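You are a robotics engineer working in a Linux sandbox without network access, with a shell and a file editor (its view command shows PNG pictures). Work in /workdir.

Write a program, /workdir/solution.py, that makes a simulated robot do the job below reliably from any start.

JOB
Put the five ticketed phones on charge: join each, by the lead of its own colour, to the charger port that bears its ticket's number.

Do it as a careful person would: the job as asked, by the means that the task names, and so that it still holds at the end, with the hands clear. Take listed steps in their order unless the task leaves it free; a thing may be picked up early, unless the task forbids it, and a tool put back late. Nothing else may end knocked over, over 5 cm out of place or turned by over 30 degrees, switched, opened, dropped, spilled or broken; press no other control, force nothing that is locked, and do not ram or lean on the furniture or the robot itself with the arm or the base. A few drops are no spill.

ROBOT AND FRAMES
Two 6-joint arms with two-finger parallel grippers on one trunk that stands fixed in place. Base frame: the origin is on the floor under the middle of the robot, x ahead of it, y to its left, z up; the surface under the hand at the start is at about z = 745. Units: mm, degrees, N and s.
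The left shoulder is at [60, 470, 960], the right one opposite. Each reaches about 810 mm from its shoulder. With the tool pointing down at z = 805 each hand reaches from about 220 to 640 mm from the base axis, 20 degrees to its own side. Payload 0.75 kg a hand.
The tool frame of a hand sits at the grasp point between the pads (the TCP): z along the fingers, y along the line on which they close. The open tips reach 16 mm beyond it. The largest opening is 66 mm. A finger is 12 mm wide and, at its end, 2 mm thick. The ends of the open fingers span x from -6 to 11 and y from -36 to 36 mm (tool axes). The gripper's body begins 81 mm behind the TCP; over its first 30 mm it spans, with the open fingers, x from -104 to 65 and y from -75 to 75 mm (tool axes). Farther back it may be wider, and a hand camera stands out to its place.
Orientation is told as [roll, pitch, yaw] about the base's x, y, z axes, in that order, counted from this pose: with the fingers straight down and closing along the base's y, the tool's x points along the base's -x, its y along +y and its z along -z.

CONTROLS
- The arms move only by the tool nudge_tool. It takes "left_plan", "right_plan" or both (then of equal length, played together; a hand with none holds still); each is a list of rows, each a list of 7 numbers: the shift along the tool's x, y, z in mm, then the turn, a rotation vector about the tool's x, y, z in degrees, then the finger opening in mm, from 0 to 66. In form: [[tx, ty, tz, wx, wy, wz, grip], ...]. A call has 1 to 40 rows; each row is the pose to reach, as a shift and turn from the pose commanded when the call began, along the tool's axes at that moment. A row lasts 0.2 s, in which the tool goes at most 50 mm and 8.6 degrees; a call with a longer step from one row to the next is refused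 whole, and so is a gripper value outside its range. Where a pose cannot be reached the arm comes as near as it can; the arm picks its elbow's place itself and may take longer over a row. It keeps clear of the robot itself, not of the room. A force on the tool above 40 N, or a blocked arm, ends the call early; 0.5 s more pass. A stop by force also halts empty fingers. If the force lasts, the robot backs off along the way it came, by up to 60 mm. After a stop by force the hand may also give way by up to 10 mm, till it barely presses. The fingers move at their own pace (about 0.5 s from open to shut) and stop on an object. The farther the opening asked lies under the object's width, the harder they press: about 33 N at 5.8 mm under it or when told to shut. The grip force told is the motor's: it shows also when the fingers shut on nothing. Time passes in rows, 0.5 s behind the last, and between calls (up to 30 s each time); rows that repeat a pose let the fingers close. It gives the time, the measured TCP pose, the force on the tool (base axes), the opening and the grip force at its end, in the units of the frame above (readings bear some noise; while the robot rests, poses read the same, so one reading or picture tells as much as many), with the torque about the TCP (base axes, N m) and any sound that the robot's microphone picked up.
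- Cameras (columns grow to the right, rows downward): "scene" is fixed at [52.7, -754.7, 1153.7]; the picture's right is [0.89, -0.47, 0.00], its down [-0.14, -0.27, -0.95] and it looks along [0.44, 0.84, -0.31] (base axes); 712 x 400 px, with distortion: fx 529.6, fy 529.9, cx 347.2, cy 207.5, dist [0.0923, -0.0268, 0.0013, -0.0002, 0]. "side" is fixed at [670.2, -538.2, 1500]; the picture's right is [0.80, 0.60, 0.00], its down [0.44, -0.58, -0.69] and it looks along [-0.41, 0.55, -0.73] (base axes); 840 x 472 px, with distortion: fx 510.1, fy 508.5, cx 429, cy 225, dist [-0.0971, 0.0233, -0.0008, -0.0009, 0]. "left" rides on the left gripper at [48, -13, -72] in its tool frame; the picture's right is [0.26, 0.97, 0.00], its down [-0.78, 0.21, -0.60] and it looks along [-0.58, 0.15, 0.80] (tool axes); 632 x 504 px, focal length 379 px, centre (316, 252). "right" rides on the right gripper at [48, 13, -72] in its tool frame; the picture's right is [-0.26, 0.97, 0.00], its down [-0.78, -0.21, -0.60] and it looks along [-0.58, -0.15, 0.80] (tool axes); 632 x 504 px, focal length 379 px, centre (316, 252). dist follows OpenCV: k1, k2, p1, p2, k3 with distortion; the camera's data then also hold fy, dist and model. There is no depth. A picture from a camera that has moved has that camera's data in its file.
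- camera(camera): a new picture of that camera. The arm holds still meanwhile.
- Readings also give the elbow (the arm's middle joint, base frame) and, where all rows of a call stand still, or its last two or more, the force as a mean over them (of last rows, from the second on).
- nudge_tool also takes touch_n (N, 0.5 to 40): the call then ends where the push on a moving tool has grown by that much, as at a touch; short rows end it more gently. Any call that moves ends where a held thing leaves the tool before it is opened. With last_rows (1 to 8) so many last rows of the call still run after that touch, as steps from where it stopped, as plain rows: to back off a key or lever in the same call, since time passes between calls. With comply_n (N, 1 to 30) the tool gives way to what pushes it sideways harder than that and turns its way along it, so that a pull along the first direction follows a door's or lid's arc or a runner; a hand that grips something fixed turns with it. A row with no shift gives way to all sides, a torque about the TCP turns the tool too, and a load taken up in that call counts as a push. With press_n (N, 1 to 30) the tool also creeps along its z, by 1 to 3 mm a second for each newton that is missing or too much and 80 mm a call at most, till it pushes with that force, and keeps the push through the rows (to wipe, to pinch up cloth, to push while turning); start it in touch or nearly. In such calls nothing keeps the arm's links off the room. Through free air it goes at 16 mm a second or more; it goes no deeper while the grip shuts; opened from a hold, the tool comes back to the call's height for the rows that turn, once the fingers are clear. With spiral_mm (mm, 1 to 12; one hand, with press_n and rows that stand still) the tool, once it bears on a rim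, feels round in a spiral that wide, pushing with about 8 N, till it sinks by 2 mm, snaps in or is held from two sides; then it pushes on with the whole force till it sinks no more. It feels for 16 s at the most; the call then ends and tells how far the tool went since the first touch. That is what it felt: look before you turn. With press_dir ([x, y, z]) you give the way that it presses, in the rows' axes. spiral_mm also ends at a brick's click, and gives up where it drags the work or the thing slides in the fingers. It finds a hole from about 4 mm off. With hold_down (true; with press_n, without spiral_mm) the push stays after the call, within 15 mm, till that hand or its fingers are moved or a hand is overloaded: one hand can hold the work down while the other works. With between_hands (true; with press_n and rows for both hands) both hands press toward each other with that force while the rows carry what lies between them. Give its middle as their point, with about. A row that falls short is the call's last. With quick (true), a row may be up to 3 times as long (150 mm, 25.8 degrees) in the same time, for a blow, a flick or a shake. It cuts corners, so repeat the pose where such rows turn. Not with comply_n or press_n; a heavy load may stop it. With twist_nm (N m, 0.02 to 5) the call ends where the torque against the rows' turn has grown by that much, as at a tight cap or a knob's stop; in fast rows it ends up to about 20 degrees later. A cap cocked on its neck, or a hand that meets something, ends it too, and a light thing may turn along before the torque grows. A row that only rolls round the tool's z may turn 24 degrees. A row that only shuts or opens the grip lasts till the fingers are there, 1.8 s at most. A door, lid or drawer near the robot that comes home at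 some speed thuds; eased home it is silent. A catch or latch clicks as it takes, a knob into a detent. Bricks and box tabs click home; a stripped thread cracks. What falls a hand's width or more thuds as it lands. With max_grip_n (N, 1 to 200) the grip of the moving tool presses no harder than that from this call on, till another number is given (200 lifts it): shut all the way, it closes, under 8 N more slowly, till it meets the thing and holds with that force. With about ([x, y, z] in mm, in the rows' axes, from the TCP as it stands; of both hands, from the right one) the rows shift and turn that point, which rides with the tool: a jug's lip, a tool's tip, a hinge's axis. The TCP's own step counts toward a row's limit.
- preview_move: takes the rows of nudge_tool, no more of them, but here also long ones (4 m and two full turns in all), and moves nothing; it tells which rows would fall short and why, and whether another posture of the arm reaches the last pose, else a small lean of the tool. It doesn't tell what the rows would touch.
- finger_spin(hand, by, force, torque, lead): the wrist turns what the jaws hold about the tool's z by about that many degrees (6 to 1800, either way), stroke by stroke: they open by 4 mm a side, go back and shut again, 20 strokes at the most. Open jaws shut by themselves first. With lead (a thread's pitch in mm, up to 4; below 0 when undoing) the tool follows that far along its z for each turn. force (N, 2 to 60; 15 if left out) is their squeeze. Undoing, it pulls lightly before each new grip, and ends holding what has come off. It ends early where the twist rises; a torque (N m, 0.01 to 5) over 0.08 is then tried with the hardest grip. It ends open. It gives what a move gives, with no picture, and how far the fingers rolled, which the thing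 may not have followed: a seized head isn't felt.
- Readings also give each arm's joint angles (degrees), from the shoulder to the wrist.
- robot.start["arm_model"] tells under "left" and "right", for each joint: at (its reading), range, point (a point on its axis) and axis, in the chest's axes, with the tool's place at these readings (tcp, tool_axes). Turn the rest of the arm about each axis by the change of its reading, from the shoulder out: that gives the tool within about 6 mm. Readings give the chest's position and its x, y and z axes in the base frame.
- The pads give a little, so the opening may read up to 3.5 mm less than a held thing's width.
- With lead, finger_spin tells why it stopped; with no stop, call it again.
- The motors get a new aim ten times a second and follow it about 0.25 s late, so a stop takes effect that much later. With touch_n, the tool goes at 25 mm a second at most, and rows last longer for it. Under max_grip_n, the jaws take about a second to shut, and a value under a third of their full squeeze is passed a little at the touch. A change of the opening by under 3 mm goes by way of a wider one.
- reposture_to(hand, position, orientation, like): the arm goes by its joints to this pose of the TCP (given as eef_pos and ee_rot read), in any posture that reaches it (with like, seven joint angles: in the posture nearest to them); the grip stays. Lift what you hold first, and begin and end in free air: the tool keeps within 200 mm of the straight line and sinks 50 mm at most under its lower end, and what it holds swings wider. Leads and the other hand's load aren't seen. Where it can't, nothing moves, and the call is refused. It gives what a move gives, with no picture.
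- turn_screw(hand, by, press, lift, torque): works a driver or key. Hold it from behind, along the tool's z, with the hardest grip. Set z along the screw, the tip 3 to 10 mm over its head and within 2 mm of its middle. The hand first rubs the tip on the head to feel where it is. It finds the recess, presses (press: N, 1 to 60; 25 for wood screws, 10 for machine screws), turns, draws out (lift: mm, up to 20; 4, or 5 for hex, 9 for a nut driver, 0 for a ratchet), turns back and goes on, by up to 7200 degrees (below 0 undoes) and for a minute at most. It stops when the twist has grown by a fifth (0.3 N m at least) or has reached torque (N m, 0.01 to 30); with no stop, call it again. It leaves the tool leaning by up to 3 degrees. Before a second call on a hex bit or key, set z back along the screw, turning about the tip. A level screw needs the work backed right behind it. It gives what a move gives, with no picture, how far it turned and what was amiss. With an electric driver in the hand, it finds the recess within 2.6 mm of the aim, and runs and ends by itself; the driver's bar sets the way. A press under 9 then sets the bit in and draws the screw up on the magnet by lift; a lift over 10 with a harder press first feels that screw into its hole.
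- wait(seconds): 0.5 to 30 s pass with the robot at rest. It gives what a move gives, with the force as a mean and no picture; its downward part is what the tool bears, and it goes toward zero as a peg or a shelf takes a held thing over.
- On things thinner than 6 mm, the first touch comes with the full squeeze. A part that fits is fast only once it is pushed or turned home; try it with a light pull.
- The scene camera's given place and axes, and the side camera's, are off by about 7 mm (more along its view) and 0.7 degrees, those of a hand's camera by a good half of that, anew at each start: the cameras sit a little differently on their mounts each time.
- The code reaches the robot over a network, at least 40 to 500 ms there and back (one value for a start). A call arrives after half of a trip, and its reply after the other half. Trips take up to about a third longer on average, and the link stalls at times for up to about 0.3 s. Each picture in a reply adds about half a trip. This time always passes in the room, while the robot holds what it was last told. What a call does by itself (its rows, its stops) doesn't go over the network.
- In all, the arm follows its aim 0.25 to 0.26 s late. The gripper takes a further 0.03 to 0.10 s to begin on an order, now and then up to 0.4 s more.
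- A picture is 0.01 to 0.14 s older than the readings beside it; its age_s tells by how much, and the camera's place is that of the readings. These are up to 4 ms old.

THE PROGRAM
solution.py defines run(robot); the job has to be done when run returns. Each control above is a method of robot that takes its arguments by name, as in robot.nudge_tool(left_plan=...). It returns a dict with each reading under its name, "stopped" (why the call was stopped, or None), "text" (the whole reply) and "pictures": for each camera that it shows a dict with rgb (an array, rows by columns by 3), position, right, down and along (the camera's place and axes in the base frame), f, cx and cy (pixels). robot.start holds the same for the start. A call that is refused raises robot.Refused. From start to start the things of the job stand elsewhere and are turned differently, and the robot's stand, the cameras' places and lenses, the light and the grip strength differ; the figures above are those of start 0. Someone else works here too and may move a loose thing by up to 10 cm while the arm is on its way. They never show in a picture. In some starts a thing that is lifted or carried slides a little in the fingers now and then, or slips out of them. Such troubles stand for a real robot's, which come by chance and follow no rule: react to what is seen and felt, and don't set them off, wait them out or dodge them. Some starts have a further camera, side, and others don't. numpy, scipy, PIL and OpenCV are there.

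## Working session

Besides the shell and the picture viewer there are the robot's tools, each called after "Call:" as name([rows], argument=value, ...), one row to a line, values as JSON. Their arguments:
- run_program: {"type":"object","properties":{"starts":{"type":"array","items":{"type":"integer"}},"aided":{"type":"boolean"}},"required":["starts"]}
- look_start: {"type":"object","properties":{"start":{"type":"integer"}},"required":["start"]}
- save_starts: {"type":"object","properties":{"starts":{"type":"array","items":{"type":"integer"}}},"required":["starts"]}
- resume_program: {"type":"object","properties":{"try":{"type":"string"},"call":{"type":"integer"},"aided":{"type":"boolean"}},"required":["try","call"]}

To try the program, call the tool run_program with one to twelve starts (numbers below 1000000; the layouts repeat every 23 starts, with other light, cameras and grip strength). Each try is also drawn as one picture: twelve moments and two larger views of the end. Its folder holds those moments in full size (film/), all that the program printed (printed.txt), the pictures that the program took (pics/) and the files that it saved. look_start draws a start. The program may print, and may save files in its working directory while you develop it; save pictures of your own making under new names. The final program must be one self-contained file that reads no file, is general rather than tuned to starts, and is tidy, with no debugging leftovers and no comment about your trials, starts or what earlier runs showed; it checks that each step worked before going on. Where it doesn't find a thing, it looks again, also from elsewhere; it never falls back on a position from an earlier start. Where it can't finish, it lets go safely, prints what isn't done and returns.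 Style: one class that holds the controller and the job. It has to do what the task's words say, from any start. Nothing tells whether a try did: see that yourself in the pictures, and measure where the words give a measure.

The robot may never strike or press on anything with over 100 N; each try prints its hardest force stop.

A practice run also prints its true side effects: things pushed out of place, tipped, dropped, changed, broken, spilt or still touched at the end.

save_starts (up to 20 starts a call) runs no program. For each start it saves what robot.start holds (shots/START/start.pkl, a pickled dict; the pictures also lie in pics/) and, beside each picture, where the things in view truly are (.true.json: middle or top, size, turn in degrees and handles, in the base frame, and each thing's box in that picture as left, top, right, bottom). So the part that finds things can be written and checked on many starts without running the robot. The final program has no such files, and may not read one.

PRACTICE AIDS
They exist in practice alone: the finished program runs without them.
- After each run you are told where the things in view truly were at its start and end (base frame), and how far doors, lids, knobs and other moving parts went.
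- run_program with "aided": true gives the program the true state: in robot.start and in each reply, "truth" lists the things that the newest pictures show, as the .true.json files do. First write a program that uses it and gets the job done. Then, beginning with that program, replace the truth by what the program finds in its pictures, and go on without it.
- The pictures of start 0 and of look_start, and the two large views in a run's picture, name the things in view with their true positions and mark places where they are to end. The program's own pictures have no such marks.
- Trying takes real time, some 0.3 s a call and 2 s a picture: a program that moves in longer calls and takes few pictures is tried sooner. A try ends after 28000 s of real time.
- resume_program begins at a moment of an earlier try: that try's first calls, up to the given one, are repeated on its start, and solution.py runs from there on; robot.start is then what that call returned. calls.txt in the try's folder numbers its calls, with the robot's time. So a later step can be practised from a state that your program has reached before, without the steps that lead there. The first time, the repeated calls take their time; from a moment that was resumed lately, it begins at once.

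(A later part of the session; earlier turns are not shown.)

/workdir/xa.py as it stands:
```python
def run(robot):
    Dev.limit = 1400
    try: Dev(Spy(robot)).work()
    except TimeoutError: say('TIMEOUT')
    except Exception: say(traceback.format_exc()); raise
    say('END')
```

```bash
cd /workdir && ls && wc -l src/*.py dev.py xa.py && cat mk.sh && cat src/a_head.py
```

```text
__pycache__
ba0.py
ba1.py
ba2.py
base.py
bl0.py
col0.py
dev.py
ed.py
err0.py
f0.py
f1.py
f2.py
f3.py
f4.py
f5.py
f6.py
f7.py
f8.py
fing0.py
fit0.py
fr0.py
fr1.py
fr2.py
fr3.py
fr4.py
fr5.py
g0.py
g1.py
h0.py
h1.py
h2.py
h3.py
h4.py
h5.py
h6.py
h7.py
k0.py
k1.py
kin.py
mk.sh
off.py
p1.py
p2.py
p3.py
p4.py
pics
runs
shots
solution.py
src
start0
t1.py
t2.py
t3.py
t4.py
t5.py
t6.py
t7.py
tmp
tools.py
vis.py
x1.py
x2.py
x3.py
x4.py
xa.py
xb.py
  410 src/a_head.py
  243 src/b_arm.py
  153 src/c_sight.py
  209 src/d_things.py
  422 src/e_job.py
   92 dev.py
    6 xa.py
 1535 total
#!/bin/bash
cd /workdir && cat src/[a-y]_*.py dev.py "$1" > solution.py && python -m py_compile solution.py
"""Joins each ticketed phone, by the lead of its colour, to the charger port of its number.

Lengths are in mm. Places are told in the rack's frame: its origin lies on the table under the
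middle of the charger's front, x points into the ports, y to the left and z up. A plug's frame
lies where its nose leaves its body, with x along the nose. Poses are 4 x 4 matrices.
"""
import contextlib
import itertools
from types import SimpleNamespace

import cv2
import numpy as np
from scipy.optimize import linear_sum_assignment
from scipy.spatial.transform import Rotation

DEG = np.pi / 180

# The rack: five phone bays beside a charger with five ports.
BAYS = (-310, -220, -130, 130, 220)
PORTS = (-62, -31, 0, 31, 62)
HOLE_HEIGHT = 40.0
CHARGER = ((1, -80, 0), (108, 80, 67))
PHONE = (152, 78, 14)

# The plugs: the body's length, width and height, the nose's, the radius of the body's edges, and how far
# (degrees) a hand may be canted sideways at their holes.
PLUGS = {
    "large": SimpleNamespace(body=(25.9, 16.7, 8.75), nose=(9.0, 12.0, 4.5), rounding=1.5, cant=25),
    "small": SimpleNamespace(body=(23.8, 12.2, 7.7), nose=(6.3, 8.3, 2.5), rounding=1.25, cant=40),
}
SLEEVE, CABLE = 3.3, 2.25  # radii
GRAZING = 0.12  # a face seen at a flatter angle mirrors the room and loses its colour

# The arms: the joints that move, how far each hangs off its command, and how much of it friction swallows.
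JOINTS = [0, 1, 3, 4, 5, 6]
SAG = np.array([0.0, -1.35, -0.45, -0.2, 0.0, 0.1]) * DEG
FRICTION = np.array([0.32, 0.83, 0.5, 0, 0, 0]) * DEG
STIFFNESS = np.array([130, 265, 200, 70, 90, 10]) * 1000.0  # N mm per radian
SMALLEST_STEP = 0.02 * DEG
FINGERTIP = np.array([[9.3, 0, 16.4], [-0.4, 0, 16.4]])
TIPS = np.array([4, 0, 16])
FINGER_HULL = np.r_[FINGERTIP, FINGERTIP + (0, 2, 0), [[22.7, 30.5, -50], [-28.2, 7.6, -60]]]
GRIPPER_BODY = np.array(list(itertools.product((-104, 65), (-75, 75), (-81, -111))))
WRIST, REACH = np.array([0, 0, -200, 1.0]), 588.0  # the wrist in the tool's frame, and how far it gets from the shoulder
PAD_GIVE = 0.7
# How far the joints keep from their limits: in a plan, in a plan to plug in, and on the way, where they are held back.
AMPLE, SCANT, STRAINED = 3 * DEG, 1.5 * DEG, -2.5 * DEG

# What is estimated for each arm, and how far each part may lie off at first.
OFFSETS, MOUNT, RACK, SLACK = slice(0, 6), slice(6, 12), slice(12, 16), slice(16, 22)
SLACK_SPREAD = np.array([0.25 * DEG] * 3 + [0.8] * 3)
FIRST_SPREAD = np.r_[[2.5 * DEG] * 6, [0.3 * DEG] * 3, [3.5] * 3, 25, 90, 5, 1.5 * DEG, SLACK_SPREAD]

# Picture channels in which edges are sought, and the classes of a picture's pixels.
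LOW, HIGH, WARMTH, CHROMA, TINT = range(5)
DARK, GREY, WOOD, PAINT, OTHER = range(5)
DIMNESS = 0.2  # added to a pixel's brightness before its chroma is divided by it, so that grain is not taken for colour

# The map of the table has one cell per mm; a cell holds the number of a lead or one of these.
MAP_CORNER, MAP_SHAPE = np.array([-430, -600]), (428, 1120)
SEAM, FREE, UNSEEN = 5, 6, 7  # a seam is where the colours of two leads run together
LAYERS = (4, 11, 18, 26, 34, 42, 50)  # the heights at which plugs are sought

TRAVEL_HEIGHT, NEAR_LOOK, WIDE_LOOK = 105.0, 125.0, 230.0
OVER_CABLES = 57.0  # no cable hangs as high as this
ROOM = (-225, -35)  # the strip of the table, between the robot and the rack, in which the hands work freely
SLACK_SPAN = 330.0  # the two ends of a lead may lie this far apart without one dragging the other
TURNS, TURNS_IN_A_ROW = 80, 7

# How a plug may have shifted in the fingers: pitch (degrees), along and up.
HELD_GUESSES = ((0, 0, 0), (0, -5, 0), (0, 5, 0), (0, 0, -4), (-15, 0, 0), (15, 0, 0), (0, 0, 4), (-35, 0, 0), (35, 0, 0),
                (-15, -6, -4), (15, -6, -4))

# Where a nose is tried in turn, to the left of its hole's middle and above it.
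FEELING = ((0, 0), (0, 0), (0, -0.8), (0, 0.8), (0.8, 0), (-0.8, 0))
ENTERED = 2.8  # a nose that has got this deep is in its hole
PUSH_FEELING, PUSH_HOME = 9.0, 24.0  # newtons


def frame(turn=(0, 0, 0), shift=(0, 0, 0)):
    """The pose of a rotation vector (radians) and a shift."""
    pose = np.eye(4)
    pose[:3, :3] = cv2.Rodrigues(np.array(turn, float))[0]
    pose[:3, 3] = shift
    return pose


def twist(pose):
    """A pose's rotation vector and shift, in one row."""
    return np.r_[Rotation.from_matrix(pose[:3, :3]).as_rotvec(), pose[:3, 3]]


def nudged(pose, change):
    return pose @ frame(change[:3], change[3:])


def shifted(pose, shift):
    return frame(shift=shift) @ pose


def raised(pose):
    return shifted(pose, (0, 0, max(0, TRAVEL_HEIGHT - pose[2, 3])))


def inverse(pose):
    return np.linalg.inv(pose)


def carry(pose, points):
    return np.asarray(points, float) @ pose[:3, :3].T + pose[:3, 3]


def hand_pose(place, roll=0.0, pitch=0.0, yaw=0.0):
    """A tool pose, with the angles (degrees) counted from the fingers pointing straight down."""
    pose = frame(shift=place)
    pose[:3, :3] = Rotation.from_euler("xyz", [roll, pitch, yaw], degrees=True).as_matrix() * [-1, 1, -1]
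    return pose


def heading(pose):
    return np.arctan2(pose[1, 0], pose[0, 0])


def angles_of(pose):
    return Rotation.from_matrix(pose[:3, :3]).as_euler("xyz", degrees=True)


def level(pose):
    return frame((0, 0, heading(pose)), pose[:3, 3])


def level_poses(x, y, yaw):
    """Poses on the table, from arrays of their places and headings (degrees)."""
    poses = np.tile(np.eye(4), (len(x), 1, 1))
    poses[:, :3, :3], poses[:, :2, 3] = Rotation.from_euler("z", yaw[:, None], degrees=True).as_matrix(), np.c_[x, y]
    return poses


def unit(vectors):
    return vectors / (np.linalg.norm(vectors, axis=-1, keepdims=True) + 1e-9)


def grid(*axes):
    return np.array(list(itertools.product(*axes)), float)


def project(view, camera, points):
    local = (points - camera[:3, 3]) @ camera[:3, :3]
    return local[..., :2] / np.maximum(local[..., 2:], 1.0) * view.focal + view.centre


def sample(image, pixels, outside=0):
    """The image's values at a two-dimensional array of pixels."""
    way = cv2.INTER_NEAREST if image.dtype == np.uint8 else cv2.INTER_LINEAR
    return cv2.remap(image, np.clip(pixels, -9, 9999).astype(np.float32), None, way, borderValue=outside)


def corners(ends, width, height):
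    """The corners of a box that lies along the x axis."""
    return np.array(list(itertools.product(ends, (-width / 2, width / 2), (-height / 2, height / 2))))


def fill(image, view, camera, points, value):
    """Paints the pixels that the hull of some points takes up."""
    if ((points - camera[:3, 3]) @ camera[:3, 2]).min() > 15:
        cv2.fillConvexPoly(image, cv2.convexHull(np.int32(np.round(project(view, camera, points)))), value)
    return image


def blocked(eye, points, low, high):
    """Which points a box hides from the eye."""
    rays = points - eye
    rays[np.abs(rays) < 1e-6] = 1e-6
    near, far = (np.array(low) - eye) / rays, (np.array(high) - eye) / rays
    enter, leave = np.minimum(near, far).max(1), np.maximum(near, far).min(1)
    return (enter < leave) & (enter < 0.999) & (leave > 0)


def slope(function, at, steps):
    """A function's value and its derivatives."""
    value = function(at)
    return value, np.array([(function(at + step) - value) / step.sum() for step in np.diag(steps)]).T


def edges_of(segments):
    """Points along straight edges.

    A segment is: its two ends, the side on which the channel's value is higher, the normal of the
    face that must be in sight, the channel, the number of points and the radius of its rounding.
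    """
    rows = []
    for start, end, higher, face, channel, count, radius in segments:
        start, span = np.array(start, float), np.subtract(end, start)
        rows += [(start + span * (k + 0.5) / count, unit(span), higher, face, channel, radius) for k in range(count)]
    names = ("point", "tangent", "higher", "face", "channel", "radius")
    return SimpleNamespace(**{name: np.array(column) for name, column in zip(names, zip(*rows))})


def rack_edges(eye, taken):
    """The rack's sharp edges as seen from the eye, without the holes in which a plug sits."""
    front, up, segments = (-1, 0, 0), (0, 0, 1), []

    def rectangle(middle, first, second, face, sign, channel, counts):
        middle, first, second = np.array([middle, first, second], float)
        for (along, across), count in zip(((first, second), (second, first)), counts):
            for side in (middle - across, middle + across):
                higher = sign * unit(side - middle)
                segments.append((side - 0.7 * along, side + 0.7 * along, higher, face, channel, count, 0))

    def closely(y):
        return (8, 6) if np.linalg.norm(eye - (0, y, HOLE_HEIGHT)) < 160 else (4, 2)

    for y in set(PORTS) - taken:
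        rectangle((0, y, HOLE_HEIGHT), (0, 6.74, 0), (0, 0, 2.94), front, 1, LOW, closely(y))
    for y in set(BAYS) - taken:
        rectangle((0, y, HOLE_HEIGHT), (0, 4.64, 0), (0, 0, 1.64), front, 1, HIGH, closely(y))
    for y in BAYS:
        rectangle((41.4, y, 47), (0, 21.22, 0), (23.33, 0, 0), up, -1, LOW, (5, 5))
    for y, side in itertools.product(BAYS, (-1, 1)):
        segments.append(((4.16, y + side * 10, 36.97), (4.16, y + side * 30, 36.97), (1, 0, 1), front, CHROMA, 4, 2.9))
        if y + side * 90 in BAYS:
            gap = y + side * 42.32
            segments.append(((4.54, gap, 17), (4.54, gap, 31), (0, -side, 0), front, HIGH, 3, 0))
    for side in (-1, 1):
        if eye[1] * side < 78:
            y = side * 79.93
            segments.append(((3.2, y, 19), (3.2, y, 45), (0, -side, 0), front, LOW, 5, 3.1))
            segments.append(((10, y, 66.85), (100, y, 66.85), (0, -side, 0), up, LOW, 6, 3.1))
    segments.append(((3.06, -76, 15.7), (3.06, 76, 15.7), (1, 0, 1), front, LOW, 16, 3.1))
    segments.append(((106.9, -76, 66.85), (106.9, 76, 66.85), (-1, 0, -1), up, LOW, 8, 3.1))
    segments.append(((0.67, -350, 0.48), (0.67, 260, 0.48), (1, 0, 1), front, WARMTH, 60, 0))
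    edges = edges_of(segments)
    edges.shown = (np.sum(unit(eye - edges.point) * edges.face, 1) > 0.15) & ~blocked(eye, edges.point, *CHARGER)
    return edges


def rack_patches():
    """Points on the rack's faces, and the class of colour that each shows."""
    patches = []
    for y in BAYS:
        patches += [(x, y + side, 47, PAINT) for x in (8, 75, 95) for side in (-25, 0, 25)]
        patches += [(x, y + side, 47, PAINT) for x in (22, 40, 58) for side in (-29, 29)]
        patches += [(x, y + side, 47, GREY) for x in (22, 40, 58) for side in (-17, 17)]
        for z, kind in ((40, PAINT), (27, WOOD), (15, WOOD)):
            patches += [(0, y + side, z, kind) for side in (-25, -12, 12, 25)]
    for y in np.linspace(-77, 77, 11):
        patches += [(1, y, 18, GREY), (1, y, 29, GREY), (100, y, 68, GREY), (45, y, 68, GREY)]
    for y in PORTS:
        patches += [(0, y + side, 40, DARK if abs(side) < 5 else GREY) for side in (-11, -4, 0, 4, 11)]
    for y in np.linspace(-340, 250, 40):
        patches += [(-1, y, 5, WOOD), (-7, y, 0, GREY)]
    patches = np.array(patches)
    return patches[:, :3], patches[:, 3].astype(int)


def finger_edges(width):
    """The outline of the open fingers, in the tool's frame."""
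    segments = []
    for side in (-1, 1):
        for start, end, higher, count in (((7.8, 0.03, 16.49), (1.2, -0.1, 16.2), (0, -1, 0.3), 8),
                                          ((-2.72, 0.54, 10), (-17.28, 4.59, -30), (-1, -1, 0), 16),
                                          ((10.15, 3.89, 12), (15.05, 14.35, -12.3), (1, 0.3, 0.8), 16)):
            start, end = np.add([start, end], (0, width / 2, 0)) * (1, side, 1)
            segments.append((start, end, np.multiply(higher, (1, side, 1)), (0, 0, 0), HIGH, count, 0))
    edges = edges_of(segments)
    edges.shown = np.ones(len(edges.point), bool)
    return edges


def plug_edges(eye, size, in_hand=None, opening=0):
    """The outline of a plug's coloured body as seen from the eye, in the plug's frame."""
    length, nose = size.body[0], np.array(size.nose)
    middle, half = np.array([-length / 2, 0, 0]), np.array(size.body) / 2 - size.rounding
    segments = []
    for along, first, second in ((0, 1, 2), (1, 2, 0), (2, 0, 1)):
        span = np.eye(3)[along] * half[along]
        for signs in itertools.product((-1, 1), repeat=2):
            out = np.zeros(3)
            out[[first, second]] = signs
            corner = middle + out * half
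            facing = unit(eye - corner) * out - GRAZING
            if facing[first] * facing[second] < 0:
                segments.append((corner - span, corner + span, -out, out, TINT, int(half[along] * 1.2), size.rounding))
    edges = edges_of(segments)
    rim = edges.point + unit(edges.face) * size.rounding
    edges.shown = ~blocked(eye, rim, nose * (0, -0.55, -0.55), nose * (1, 0.55, 0.55))
    beyond = rim + unit(rim - eye) * 30
    edges.shown &= ~blocked(eye, beyond, (-length - 30, -SLEEVE, -SLEEVE), (-length, SLEEVE, SLEEVE))
    if in_hand is not None:
        for side in (-1, 1):
            inner, outer = side * (opening / 2 + 0.1), side * 30
            edges.shown &= ~blocked(carry(in_hand, eye), carry(in_hand, rim), (-6, inner, -60), (12, outer, 17))
    return edges


def half_span(size, directions):
    """Half the thickness of a plug's body in directions that lie across it."""
    return np.abs(directions[..., 1:]) @ (np.array(size.body[1:]) / 2 - size.rounding) + size.rounding


def plug_stencil(size, rays):
    """Points round a plug's middle, just inside and outside its outline as seen along each ray, and their weights.

    A row tells a point by its place along the plug, the end that it goes with, and its place across the plug, in
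    half widths and in mm. The weight is above zero where the lead's colour should show.
    """
    end = size.body[0] / 2
    along = np.linspace(2 - end, end - 2, 7)
    groups = (([(x, 0, side, -1.3 * side) for x in along for side in (-1, 1)], 0.2),
              ([(side * (end - 1.8), side, y, 0) for y in (-0.75, -0.25, 0.25, 0.75) for side in (-1, 1)], 0.12),
              ([(x, 0, 0, 0) for x in along], 0.1),
              ([(x, 0, side, 1.8 * side) for x in along for side in (-1, 1)], -0.2),
              ([(end + x, 1, 0, y) for x in (1.8, 4, 7) for y in (-3, -1, 1, 3)], -0.18),
              ([(-end - x, -1, 0, side * 5.5) for x in (2, 5) for side in (-1, 1)], -0.08),
              ([(-end - x, -1, 0, 0) for x in (2, 4, 7, 10)], 0.12))
    x, ends, sides, y, weights = np.array([(*row, weight / len(group)) for group, weight in groups for row in group]).T
    across = unit(np.cross(rays, (1, 0, 0)))
    slant = np.minimum(np.abs(rays[:, 0]) / np.hypot(rays[:, 1], rays[:, 2]), 1.5)
    overhang = (half_span(size, np.cross(across, (1, 0, 0))) - 0.5) * slant
    points = (y + np.outer(half_span(size, across), sides))[..., None] * across[:, None]
    points[..., 0] = x + np.outer(overhang, ends)
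    return points, weights


def layer(view, height, cell=1):
    """What a picture shows of the loose leads, drawn as a map at some height."""
    to_table = np.array([[0, cell, MAP_CORNER[0]], [cell, 0, MAP_CORNER[1]], [0, 0, height], [0, 0, 1]])
    to_pixels = np.array([[view.focal, 0, view.centre[0], 0], [0, view.focal, view.centre[1], 0], [0, 0, 1, 0]])
    return cv2.warpPerspective(view.loose, to_pixels @ inverse(view.camera) @ to_table,
                               (MAP_SHAPE[1] // cell, MAP_SHAPE[0] // cell),
                               flags=cv2.INTER_NEAREST | cv2.WARP_INVERSE_MAP, borderValue=UNSEEN)


def cells(points):
    """Points on the table as pixels of its map."""
    return (np.asarray(points)[..., :2] - MAP_CORNER)[..., ::-1]


def middle_of(plug_pose):
    return carry(plug_pose, (-12, 0, 0))


def apart(plug_pose, other):
    return np.hypot(*(middle_of(plug_pose) - middle_of(other))[:2])


def same_place(plug_pose, other):
    return apart(plug_pose, other) < 8 and plug_pose[:3, 0] @ other[:3, 0] > 0.95


def resting_height(size, turns):
    """The height of a plug's middle when it lies on the table, turned in these ways."""
    return half_span(size, turns[..., 2, :]) + 10 * np.abs(turns[..., 2, 0])


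def footing(plug):
    """A level frame in which to grip a loose plug, and the plug's width and height in it."""
    pose = frame((0, 0, heading(plug.pose)), middle_of(plug.pose)) @ frame(shift=(12, 0, 0))
    width, height = 2 * half_span(plug.size, pose[:3, 1:3].T @ plug.pose[:3, :3])
    pose[2, 3] = max(height / 2, pose[2, 3] - 2)
    return pose, width, height


def cant_of(grip):
    """How far (degrees) a tool pose, given in a plug's frame, is canted about the plug's axis."""
    return (np.arctan2(grip[2, 1], grip[1, 1]) / DEG + 90) % 180 - 90


def fit_to_plug_in(plug):
    """Whether a held plug sits in the fingers so that the hand can take it into its hole."""
    grip = inverse(plug.in_hand)
    return 0.15 < grip[0, 2] < 0.8 and abs(cant_of(grip)) < plug.size.cant and carry(grip, FINGERTIP)[:, 0].max() < -2


def laying_pose(plug, opening):
    """The tool's pose in the frame of a spot on the table, on which it lays the held plug as flat as it can."""
    grip = inverse(plug.in_hand)
    cant = cant_of(grip)
    if abs(cant) > 75 and plug.turns % 2:
        cant -= 180 * np.sign(cant)
    grip = frame((-cant * DEG, 0, 0)) @ grip
    lean = np.arctan2(grip[0, 2], -grip[2, 2]) / DEG
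    grip = frame((np.clip(cant, -40, 40) * DEG, 0, 0)) @ frame((0, (lean - np.clip(lean, -30, 40)) * DEG, 0)) @ grip
    body = carry(grip @ plug.in_hand, corners((-plug.size.body[0], 0), *plug.size.body[1:]))
    return shifted(grip, (0, 0, -min(body[:, 2].min() - 0.5, carry(grip, finger_points(opening))[:, 2].min() - 1.5)))


def nose_tip(plug):
    """The tip of a held plug's nose, in the tool's frame."""
    return carry(plug.in_hand, (plug.size.nose[0], 0, 0))


def seat_of(plug, gap=None):
    """A plug's pose in its hole, or with the tip of its nose that far before it."""
    return frame(shift=(0 if gap is None else -gap - plug.size.nose[0], plug.hole, HOLE_HEIGHT))


def grip_on(height, lean, behind, reverse=False):
    """The tool's pose in the frame of a lying thing of that height, with the pads that far behind its origin."""
    pose = hand_pose((0, 0, 0), pitch=lean, yaw=180 * reverse)
    pose[2, 3] = min(2.0, height - 4) - height / 2 - carry(pose, FINGERTIP)[:, 2].min()
    pad = carry(pose, (4, 0, 0))
    pose[0, 3] = -behind - pad[0] - pose[0, 2] * (1.5 - pad[2]) / pose[2, 2]
    return pose


def finger_points(opening):
    """Points along the edges of both fingers, in the tool's frame."""
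    edges = np.linspace(FINGER_HULL[:4], FINGER_HULL[[4, 5, 4, 5]], 8).reshape(-1, 3) + (0, opening / 2, 0)
    return np.r_[edges, edges * (1, -1, 1)]
```

```bash
cd /workdir && cat src/b_arm.py
```

```text
class ChargingJob:
    """The controller of both arms, their sight, and the job."""

    def __init__(self, robot):
        self.robot = robot
        self.arms = [self.new_arm("left", 1), self.new_arm("right", -1)]
        self.random = np.random.default_rng(0)
        self.leads, self.plugs, self.views = [], [], []
        self.snapped = self.popped = False
        self.troubles = (RuntimeError, robot.Refused)
        self.table = np.full(MAP_SHAPE, UNSEEN, np.uint8)

    # ------------------------------------------------------------------ the arms

    def new_arm(self, name, side):
        start = self.robot.start
        model, chest = start["arm_model"][name], frame(shift=start["chest position"])
        chest[:3, :3] = Rotation.from_matrix(np.transpose(start["chest axes"])).as_matrix()
        home = frame(shift=model["tcp"])
        home[:3, :3] = Rotation.from_matrix(np.transpose(model["tool_axes"])).as_matrix()
        state = np.zeros(len(FIRST_SPREAD))
        state[RACK] = 525, 80, 745, 0
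        arm = SimpleNamespace(
            name=name, side=side, home=chest @ home, rest=np.array(model["at"])[JOINTS] * DEG,
            axes=unit(np.array(model["axis"])[JOINTS]) @ chest[:3, :3].T,
            pivots=carry(chest, np.array(model["point"])[JOINTS]), limits=np.array(model["range"])[JOINTS].T * DEG,
            state=state, covariance=np.diag(FIRST_SPREAD ** 2), white=None, held=None, grip=66.0,
            parked=False, located=False)
        arm.mount = inverse(arm.home) @ self.camera_reading(start["pictures"][name])
        arm.joints = arm.last_seen = arm.rest
        self.take_readings(arm, start)
        arm.command = arm.joints + self.softness(arm, arm.joints)[0]
        return arm

    @staticmethod
    def camera_reading(picture):
        pose = frame(shift=picture["position"])
        pose[:3, :3] = Rotation.from_matrix(np.transpose([picture[k] for k in ("right", "down", "along")])).as_matrix()
        return pose

    @staticmethod
    def forward(arm, joints):
        """The tool's pose in the base frame, and how it turns and shifts with each joint."""
        pose, axes, pivots = np.eye(4), [], []
        for axis, pivot, angle in zip(arm.axes, arm.pivots, joints - arm.rest):
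            axes.append(pose[:3, :3] @ axis)
            pivots.append(carry(pose, pivot))
            turn = frame(axis * angle)
            turn[:3, 3] = pivot - turn[:3, :3] @ pivot
            pose = pose @ turn
        pose = pose @ arm.home
        return pose, np.c_[axes, np.cross(axes, pose[:3, 3] - pivots)].T

    def backward(self, arm, goal, joints):
        """The joint angles near the given ones that put the tool at a pose in the base frame, and the miss."""
        weights = np.array([200, 200, 200, 1, 1, 1])
        for _ in range(40):
            pose, jacobian = self.forward(arm, joints)
            miss = np.r_[twist(goal @ inverse(pose))[:3], goal[:3, 3] - pose[:3, 3]] * weights
            if np.abs(miss).max() < 0.01:
                break
            jacobian = jacobian * weights[:, None]
            step = np.linalg.solve(jacobian.T @ jacobian + 20 * np.eye(6), jacobian.T @ miss)
            joints = joints + step / max(1, np.abs(step).max() / 0.3)
        return joints, np.linalg.norm(miss)

    def take_readings(self, arm, reply):
        reading = hand_pose(reply[arm.name + "_eef_pos"], *reply[arm.name + "_ee_rot"])
        arm.joints = self.backward(arm, reading, np.array(reply[arm.name + "_joint angles"])[JOINTS] * DEG)[0]
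        arm.width = reply[arm.name + "_gripper_width"]
        arm.force, arm.torque = np.array(reply[arm.name + "_wrist_force"]), np.array(reply[arm.name + "_torque"])

    @staticmethod
    def rack(state):
        """The rack's pose in the base frame."""
        return frame((0, 0, state[RACK][3]), state[RACK][:3])

    def tool(self, arm, state=None):
        """Where the tool truly is."""
        state = arm.state if state is None else state
        return nudged(inverse(self.rack(state)) @ self.forward(arm, arm.joints + state[OFFSETS])[0], state[SLACK])

    def mount(self, arm, state=None):
        """Where the camera truly sits on the tool."""
        return nudged(arm.mount, (arm.state if state is None else state)[MOUNT])

    def camera(self, arm, state=None):
        return self.tool(arm, state) @ self.mount(arm, state)

    def joints_for(self, arm, pose, near, margin):
        """The joint readings at which the tool truly has a pose, or None if it is out of reach."""
        offsets = arm.state[OFFSETS]
        goal = self.rack(arm.state) @ pose @ inverse(nudged(np.eye(4), arm.state[SLACK]))
        joints, miss = self.backward(arm, goal, near + offsets)
        joints = joints - offsets
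        inside = np.all((joints > arm.limits[0] + margin) & (joints < arm.limits[1] - margin))
        return joints if miss < 0.5 and inside else None

    def route(self, arm, goals, stride, margin=STRAINED, start=None):
        """Joint readings along straight lines through the goals, or None if they leave the arm's reach."""
        here, joints = start or (self.tool(arm), arm.joints)
        path = []
        for goal in goals:
            change = twist(inverse(here) @ goal)
            count = int(max(np.linalg.norm(change[3:]) / stride, np.linalg.norm(change[:3]) / (6 * DEG))) + 1
            for part in np.arange(1, count + 1) / count:
                joints = self.joints_for(arm, nudged(here, change * part), joints, margin)
                if joints is None:
                    return None
                path.append(joints)
            here = goal
        return path

    def softness(self, arm, joints):
        """The sag and the friction of each joint; the shoulder's grow with the arm's reach."""
        wrist, load = self.forward(arm, joints)[0] @ WRIST, np.ones(6)
        load[1] = np.hypot(*(wrist[:2] - arm.pivots[1][:2])) / 500
        return SAG * load, FRICTION * load

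    def move(self, arm, *goals, stride=30.0, grip=None):
        """Takes the tool along straight lines through the goals, and eases it to a halt."""
        path = self.route(arm, goals, stride)
        if path is None:
            raise RuntimeError(f"the {arm.name} hand cannot reach that far")
        if grip is not None:
            arm.grip = float(grip)
        path = [arm.joints, *np.clip(path, arm.limits[0] + 0.3 * DEG, arm.limits[1] - 0.3 * DEG)]
        while np.abs(path[-1] - path[-2])[:3].max() > 0.5 * DEG:
            path.insert(-1, 0.45 * path[-2] + 0.55 * path[-1])
        for piece in np.array_split(path[1:], len(path) // 30 + 1):
            self.follow(arm, piece)

    def follow(self, arm, path):
        """Runs through joint readings; each joint is sent beyond its aim by what its friction swallows."""
        before = reached = arm.joints
        play = arm.command - before - self.softness(arm, before)[0]
        commands, way, run = [arm.command], np.zeros(6), np.zeros(6)
        for aim in path:
            step = np.where(np.abs(aim - reached) > SMALLEST_STEP, aim - reached, 0)
            run = np.where(step * way < 0, 0, run) + np.abs(step)
            reached, way = reached + step, np.where(step != 0, np.sign(step), way)
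            sag, friction = self.softness(arm, aim)
            beyond = np.maximum(friction - 0.08 * DEG, way * play) * (FRICTION > 0)
            commands.append(np.where(way != 0, reached + sag + way * beyond, arm.command))
        self.send(arm, commands[1:])
        sag, friction = self.softness(arm, arm.joints)
        went = arm.joints - before
        play = np.clip(commands[-1] - arm.joints - sag, -friction - 0.4 * DEG, friction + 0.4 * DEG)
        sliding = (run > 0.5 * DEG) | (went * way > 0.1 * DEG)
        arm.command = arm.joints + sag + np.where(sliding & (FRICTION > 0), way * friction, play)

    def send(self, arm, commands):
        """Sends the motors through a list of aims, as rows of shifts and turns."""
        poses = [self.forward(arm, command)[0] for command in (arm.command, *commands)]
        rows = []
        for last, pose in zip(poses, poses[1:]):
            change = twist(inverse(last) @ pose)
            count = int(max(np.linalg.norm(change[3:]) / 49, np.linalg.norm(change[:3]) / (8.4 * DEG))) + 1
            for part in np.arange(1, count + 1) / count:
                row = twist(inverse(poses[0]) @ nudged(last, change * part))
                rows.append([*row[3:].tolist(), *(row[:3] / DEG).tolist(), arm.grip])
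        arm.command = commands[-1]
        self.nudge(arm, (rows + rows[-1:])[-40:])

    def leverage(self, arm, point):
        """Where a point that rides with the tool is, and how it shifts with each joint."""
        at, shift = slope(lambda state: carry(self.tool(arm, state), point), arm.state, FIRST_SPREAD * 1e-3)
        return at, shift[:, OFFSETS]

    def trim(self, arm, point, place):
        """A small step of the three large joints that takes a point, which rides with the tool, to a place."""
        at, shift = self.leverage(arm, point)
        step = np.linalg.solve(shift[:, :3], place - at)
        self.follow(arm, [arm.joints + np.r_[step / max(1, np.abs(step).max() / (3 * DEG)), 0, 0, 0]])

    def settle(self, arm, goal, tolerance):
        """Trims the fingertips to their place in a pose, but never upward; gives how far they stay above it."""
        place = carry(goal, TIPS)
        for count in range(4):
            miss = (carry(self.tool(arm), TIPS) - place) @ level(goal)[:3, :3]
            if count == 3 or np.all(np.r_[np.abs(miss[:2]), miss[2]] < tolerance) or (count and arm.force[2] > 6):
                return miss[2]
            self.trim(arm, TIPS, place + (0, 0, min(miss[2], 0)))

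    def nudge(self, arm, rows):
        reply = self.robot.nudge_tool(**{arm.name + "_plan": rows})
        for each in self.arms:
            self.take_readings(each, reply)
        self.snapped |= "snap" in reply["text"]
        self.popped |= "pop" in reply["text"]
        if reply["stopped"]:
            arm.command = arm.joints + self.softness(arm, arm.joints)[0]
            raise RuntimeError(f"the {arm.name} hand was stopped: {reply['stopped']}")

    def set_grip(self, arm, width):
        arm.grip = float(width)
        self.nudge(arm, [[0, 0, 0, 0, 0, 0, arm.grip]] * 2)

    # ------------------------------------------------------------------ getting about

    def from_base(self, arm, place, **angles):
        return hand_pose(np.subtract(place, arm.state[RACK][:3]), **angles)

    def ready_pose(self, arm):
        return self.from_base(arm, (360, 220 * arm.side, 900))

    def spare_reach(self, arm, poses):
        """About how much farther the arm could stretch than it has to for some poses."""
        wrists = (self.rack(arm.state) @ poses @ WRIST)[..., :3]
        return REACH - np.linalg.norm(wrists - arm.pivots[1], axis=-1)

    def ease(self, arm, pose, margin=AMPLE):
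        """How far (degrees) the wrist stays from lying straight on its way down to a pose; 0 if out of reach."""
        if self.spare_reach(arm, pose) < -15:
            return 0
        ready = self.ready_pose(arm)
        path = self.route(arm, (raised(pose), pose), 60, margin, (ready, self.joints_for(arm, ready, arm.rest, 0)))
        return 0 if path is None else max(np.min(path, 0)[4] / DEG, 0)

    def has_room(self, pose, opening):
        """Whether a hand at this pose stays clear of the rack and of the plugs in it."""
        x, y, z = carry(pose, np.r_[finger_points(opening), GRIPPER_BODY]).T
        hits = (x > -2) & (z < np.where(np.abs(y) < CHARGER[1][1] + 10, CHARGER[1][2], HOLE_HEIGHT + PHONE[2]) + 5)
        for plug in self.plugs:
            hits |= plug.seated & (x > -38) & (np.abs(y - plug.hole) < 14) & (z < HOLE_HEIGHT + 9)
        return not hits.any()

    def travel(self, arm, goal, grip=None):
        """Goes up, across and down to a pose, with the other hand out of the way."""
        self.park(self.arms[arm is self.arms[0]])
        arm.parked = False
        ways = [raised(self.tool(arm)), raised(goal), goal]
        path = self.route(arm, ways, 60)
        if path is None or np.min(path, 0)[4] < 5 * DEG:
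            ways.insert(1, self.ready_pose(arm))
        self.move(arm, *ways, stride=20 if arm.held else 35, grip=grip)

    def park(self, arm):
        if not arm.parked:
            self.move(arm, raised(self.tool(arm)), self.from_base(arm, (320, 370 * arm.side, 960)), stride=40)
            arm.parked = True
```

```bash
cd /workdir && cat dev.py xa.py off.py ed.py
```

```text
import pickle, os, time, traceback
np.set_printoptions(suppress=True, linewidth=200, precision=1)
COL = ['purple', 'green', 'blue', 'yellow', 'red']
def say(*a): print(*a, file=open('notes.txt', 'a'))
def fmt(T): return '%s %s' % (T[:3, 3].round(1), Rotation.from_matrix(T[:3, :3] * [-1, 1, -1]).as_euler('xyz', degrees=True).round(1))
def fmp(T): return 'None' if T is None else '%s %s' % (T[:3, 3].round(1), Rotation.from_matrix(T[:3, :3]).as_euler('xyz', degrees=True).round(1))
def nm(p): return '%s %s' % (p.kind, COL[p.lead.number])
class Spy:
    def __init__(s, robot): s.r = robot; s.start = robot.start; s.n = 0; s.truth = {}; s.last = robot.start; s.Refused = robot.Refused; s.c = None; s.tn = {}
    def __getattr__(s, name):
        f = getattr(s.r, name)
        def call(**k):
            rep = f(**k); s.n += 1
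            for t in rep.get('truth', []):
                s.truth[t['name']] = t; s.tn[t['name']] = s.n
                if 'phone' in t['name'] and s.c is None: s.c = round((t['centre'][1] - BAYS[COL.index(t['name'].split()[0])] - 5) / 50) * 50 + 5
            if name != 'camera':
                s.last = rep
                if 'heard' in rep['text']: say('    heard', s.n, [l for l in rep['text'].split('\n') if 'heard' in l])
            return rep
        return call
class Dev(ChargingJob):
    def save(s, tag):
        d = {k: v for k, v in s.__dict__.items() if k != 'robot'}
        pickle.dump((s.robot.n, d), open('ck%04d.pkl' % s.robot.n, 'wb')); say('CK', s.robot.n, 't%.0f' % s.robot.last['time'], tag)
    def follow(s, arm, path):
        q0 = arm.joints
        try: super().follow(arm, path)
        finally: say('  #%d %s t%.0f' % (s.robot.n, arm.name[0], s.robot.last['time']), fmt(s.tool(arm)), 'want', ((path[-1] - q0)[:3] / DEG * 100).round().astype(int), 'miss', ((arm.joints - path[-1]) / DEG * 100).round().astype(int), 'F', arm.force, 'w', arm.width, 'j5 %.0f' % (arm.joints[4] / DEG), s.robot.last['stopped'] or '')
    def trim(s, arm, point, place):
        super().trim(arm, point, place); say('     trim to', np.array(place), 'off', carry(s.tool(arm), point) - place)
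    def sight_rack(s, arm, view):
        a = s.tool(arm); view.n = s.robot.n
        pickle.dump((s.robot.n, s.arms.index(arm) if False else int(arm is s.arms[1]), {k: v for k, v in s.__dict__.items() if k not in ('robot', 'table')}, {k: t for k, t in s.robot.truth.items() if s.robot.tn[k] == s.robot.n}, s.robot.c), open('looks.pkl', 'ab'))
        n = super().sight_rack(arm, view); d = twist(inverse(a) @ s.tool(arm))
        say('  #%d look %s' % (s.robot.n, arm.name[0]), n, (d[:3] / DEG).round(1), d[3:].round(1)); return n
    def survey(s):
        super().survey()
        for p in s.plugs: say('SURVEY', nm(p), p.hole, fmp(p.pose), true_plug(s, p, 99))
    def try_plug(s, plug):
        super().try_plug(plug); say('TRIED', nm(plug), plug.seated)
    def advance(s, plug, *a):
        s.save('ADVANCE ' + nm(plug))
        if s.robot.last['time'] > s.limit: raise TimeoutError
        try: return super().advance(plug, *a)
        except Exception as e: say('SETBACK', nm(plug), repr(e)); raise
    def find(s, plug):
        super().find(plug); say(' found', nm(plug), fmp(plug.pose), 'flat' if lies_flat(plug.size) else 'EDGE', true_plug(s, plug))
    def spot_plug(s, view, plug, *a):
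        f = super().spot_plug(view, plug, *a)
        if a or view.camera[2, 3] < 140: say('   fit', f and '%s q %.2f m %.2f %s' % (fmp(f.pose), f.quality, f.merit, '' if lies_flat(f.size) else 'EDGE'))
        return f
    def working_order(s):
        o = super().working_order(); say('ORDER', [nm(p) for p in o]); return o
    def plan_leg(s, plug):
        t = time.process_time(); l = super().plan_leg(plug); say(' leg', l.arm.name, 'direct' if l.direct else 'relay', 'cost %.1f grip %.1f' % (l.cost, l.grip.cost), fmt(l.grip.pose), l.grip.opening, 'body' if l.grip.on_body else 'CABLE', 'cpu %.1f' % (time.process_time() - t)); return l
    def free_spot(s, *a):
        t = time.process_time(); p = super().free_spot(*a); say(' spot', fmp(p), 'cpu %.1f' % (time.process_time() - t)); return p
    def set_grip(s, arm, width):
        super().set_grip(arm, width); say(' grip', width, '->', arm.width, s.robot.last[arm.name + '_grip_force'], 'F', arm.force)
    def sight_held_plug(s, arm, view):
        ok = super().sight_held_plug(arm, view); p = arm.held
        say(' held', ok, fmt(inverse(p.in_hand)), ok and round(p.fit.share, 2), fmp(s.tool(arm) @ p.in_hand), true_plug(s, p)); return ok
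    def send(s, arm, commands):
        try: super().send(arm, commands)
        finally:
            if s.feeding: p = arm.held; say('      #%d tip' % s.robot.n, carry(s.tool(arm), nose_tip(p)) - (0, p.hole, 40), 'F', arm.force, 'M', (arm.torque * 1000).round(), 'e', ((arm.command - arm.joints - s.softness(arm, arm.joints)[0]) / DEG).round(1), 'w', arm.width)
    feeding = False; limit = 1e9
    def feed(s, arm, mouth):
        p = arm.held; a = carry(s.tool(arm), nose_tip(p)) - (0, p.hole, 40); s.feeding = True; n = s.robot.n
        try: d = super().feed(arm, mouth)
        finally: s.feeding = False
        say(' FEED', arm.name, nm(p), mouth - (p.hole, 40), 'from', a, 'to', carry(s.tool(arm), nose_tip(p)) - (0, p.hole, 40), 'SNAP' if s.snapped else 'no', d, 'calls', s.robot.n - n)
        if s.peek:
            keep = p.in_hand, arm.state, arm.covariance; s.sight_held_plug(arm, s.look(arm)); p.in_hand, arm.state, arm.covariance = keep
        return d
    peek = False
    def inspect(s):
        s.save('INSPECT'); super().inspect(); say('INSPECTED', [nm(p) for p in s.plugs if not p.seated])
def resume(robot, path):
    j = Dev.__new__(Dev); n, d = pickle.load(open(path, 'rb')); j.__dict__.update(d); j.robot = Spy(robot); j.robot.n = n
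    for arm in j.arms:
        if arm.name + '_eef_pos' in robot.start:
            q = arm.joints; j.take_readings(arm, robot.start); arm.command = arm.command + arm.joints - q
    return j
def true_plug(j, plug, age=0):
    name = nm(plug) + ' plug'; t = j.robot.truth.get(name)
    if not t or j.robot.tn[name] < j.robot.n - age: return ''
    a = (t['yaw'] + 90) * DEG; d = (plug.size.body[0] - plug.size.nose[0]) / 2
    return 'TRUE %s yaw %s tilt %s' % ((np.array(t['centre']) - (525, j.robot.c or 0, 745) + (d * np.cos(a), d * np.sin(a), 0)).round(1), t['yaw'] + 90, '%s z%s' % (t.get('tilt'), np.array(t.get('foot_top_z', [0, 0])) - 745))
def run(robot):
    Dev.limit = 1400
    try: Dev(Spy(robot)).work()
    except TimeoutError: say('TIMEOUT')
    except Exception: say(traceback.format_exc()); raise
    say('END')
import pickle,json,glob,cv2,numpy as np,time,sys
np.set_printoptions(suppress=True,linewidth=190,precision=2)
exec(''.join(open(f).read() for f in sorted(glob.glob('/workdir/src/[a-y]_*.py'))))
def getpic(path):
    c=json.load(open(path[:-4]+'.json')); c['rgb']=cv2.imread(path)[:,:,::-1]; return c
class Fake:
    def __init__(s,st): s.start=pickle.load(open(f'/workdir/shots/{st}/start.pkl','rb'))
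    def camera(s,camera): return {'pictures':{camera:getpic(s.path)}}
def replay(job,arm,path):
    job.robot.path=path; v=job.look(arm); v.path=path; return v
from tools import montage,zoom
def dots(im,v,cam,P,col,s=1,r=1):
    for u in project(v,cam,np.array(P,float)):
        if np.abs(u).max()<3000: cv2.circle(im,tuple(int(round(x)) for x in (u+.5)*s-.5),r,col,-1)
    return im
def raw(v,s=1): return cv2.resize(cv2.imread(v.path),None,fx=s,fy=s,interpolation=cv2.INTER_CUBIC)
PAL=np.array([(0,0,0),(200,200,200),(40,80,120),(255,0,255),(0,100,0)],np.uint8)
def looks(run):
    f=open(f'/workdir/runs/{run}/looks.pkl','rb'); L=[]
    while True:
        try: L.append(pickle.load(f))
        except EOFError: break
    P=sorted(p for p in glob.glob(f'/workdir/runs/{run}/pics/*.png') if not p.split('/')[-1].startswith('000_') and ('left' in p or 'right' in p))
    P.sort(key=lambda p:int(p.split('/')[-1].split('_')[0]))
    P=P[-len(L):] if len(P)>len(L) else P
    return {l[0]:(l,p) for l,p in zip(L,P)}
HUE=[-92,128,-138,45,1]
COL = ['purple', 'green', 'blue', 'yellow', 'red']
def nm(p): return '%s %s' % (p.kind, COL[p.lead.number])
def again(entry, chart=False, rack=True):
    import copy
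    (n,a,d,truth,c),p=entry; job=ChargingJob.__new__(ChargingJob); job.__dict__.update(copy.deepcopy(d)); job.table=np.full(MAP_SHAPE,UNSEEN,np.uint8)
    arm=job.arms[a]; v=job.new_view(arm,getpic(p)); v.path=p; v.rack_points=job.sight_rack(arm,v) if rack else 0; v.camera=job.camera(arm); v.truth=truth; v.c=c; v.n=n
    if chart: job.chart(v)
    return job,arm,v
def truepos(v,plug):
    t=v.truth.get(nm(plug)+' plug')
    if not t: return None
    a=(t['yaw']+90)*DEG; d=(plug.size.body[0]-plug.size.nose[0])/2; up=(t.get('tilt',90)-90)*DEG
    return np.array(t['centre'])-(525,v.c,745)+d*np.array([np.cos(a)*np.cos(up),np.sin(a)*np.cos(up),np.sin(up)]), t['yaw']+90, t.get('tilt',90)-90
MP=np.array([(200,50,150),(0,200,0),(255,80,0),(0,220,255),(0,0,255),(255,255,255),(180,180,180),(0,0,0)],np.uint8)
def fmp(T): return 'None' if T is None else '%s %s' % (T[:3, 3].round(1), Rotation.from_matrix(T[:3, :3]).as_euler('xyz', degrees=True).round(1))
def outline(im,v,pose,size,s,col=(0,255,255)):
    cam=inverse(pose)@v.camera; e=plug_edges(cam[:3,3],size)
    o=unit(np.cross(e.tangent,e.point-cam[:3,3])); o*=-np.sign((o*e.higher).sum(1,keepdims=True)); P=e.point+o*e.radius[:,None]
    dots(im,v,cam,P[e.shown],col,s); dots(im,v,cam,P[~e.shown],(0,0,255),s); return im
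def crop(im,v,P,s,n=400):
    u=project(v,v.camera,np.array([P],float))[0]*s; return cv2.getRectSubPix(im,(n,n),(float(u[0]),float(u[1])))
def sub(p,a,b):
    p='/workdir/'+p; s=open(p).read(); assert s.count(a)==1,(p,s.count(a),a); open(p,'w').write(s.replace(a,b))
A,B,C,D,E='src/a_head.py','src/b_arm.py','src/c_sight.py','src/d_things.py','src/e_job.py'
```

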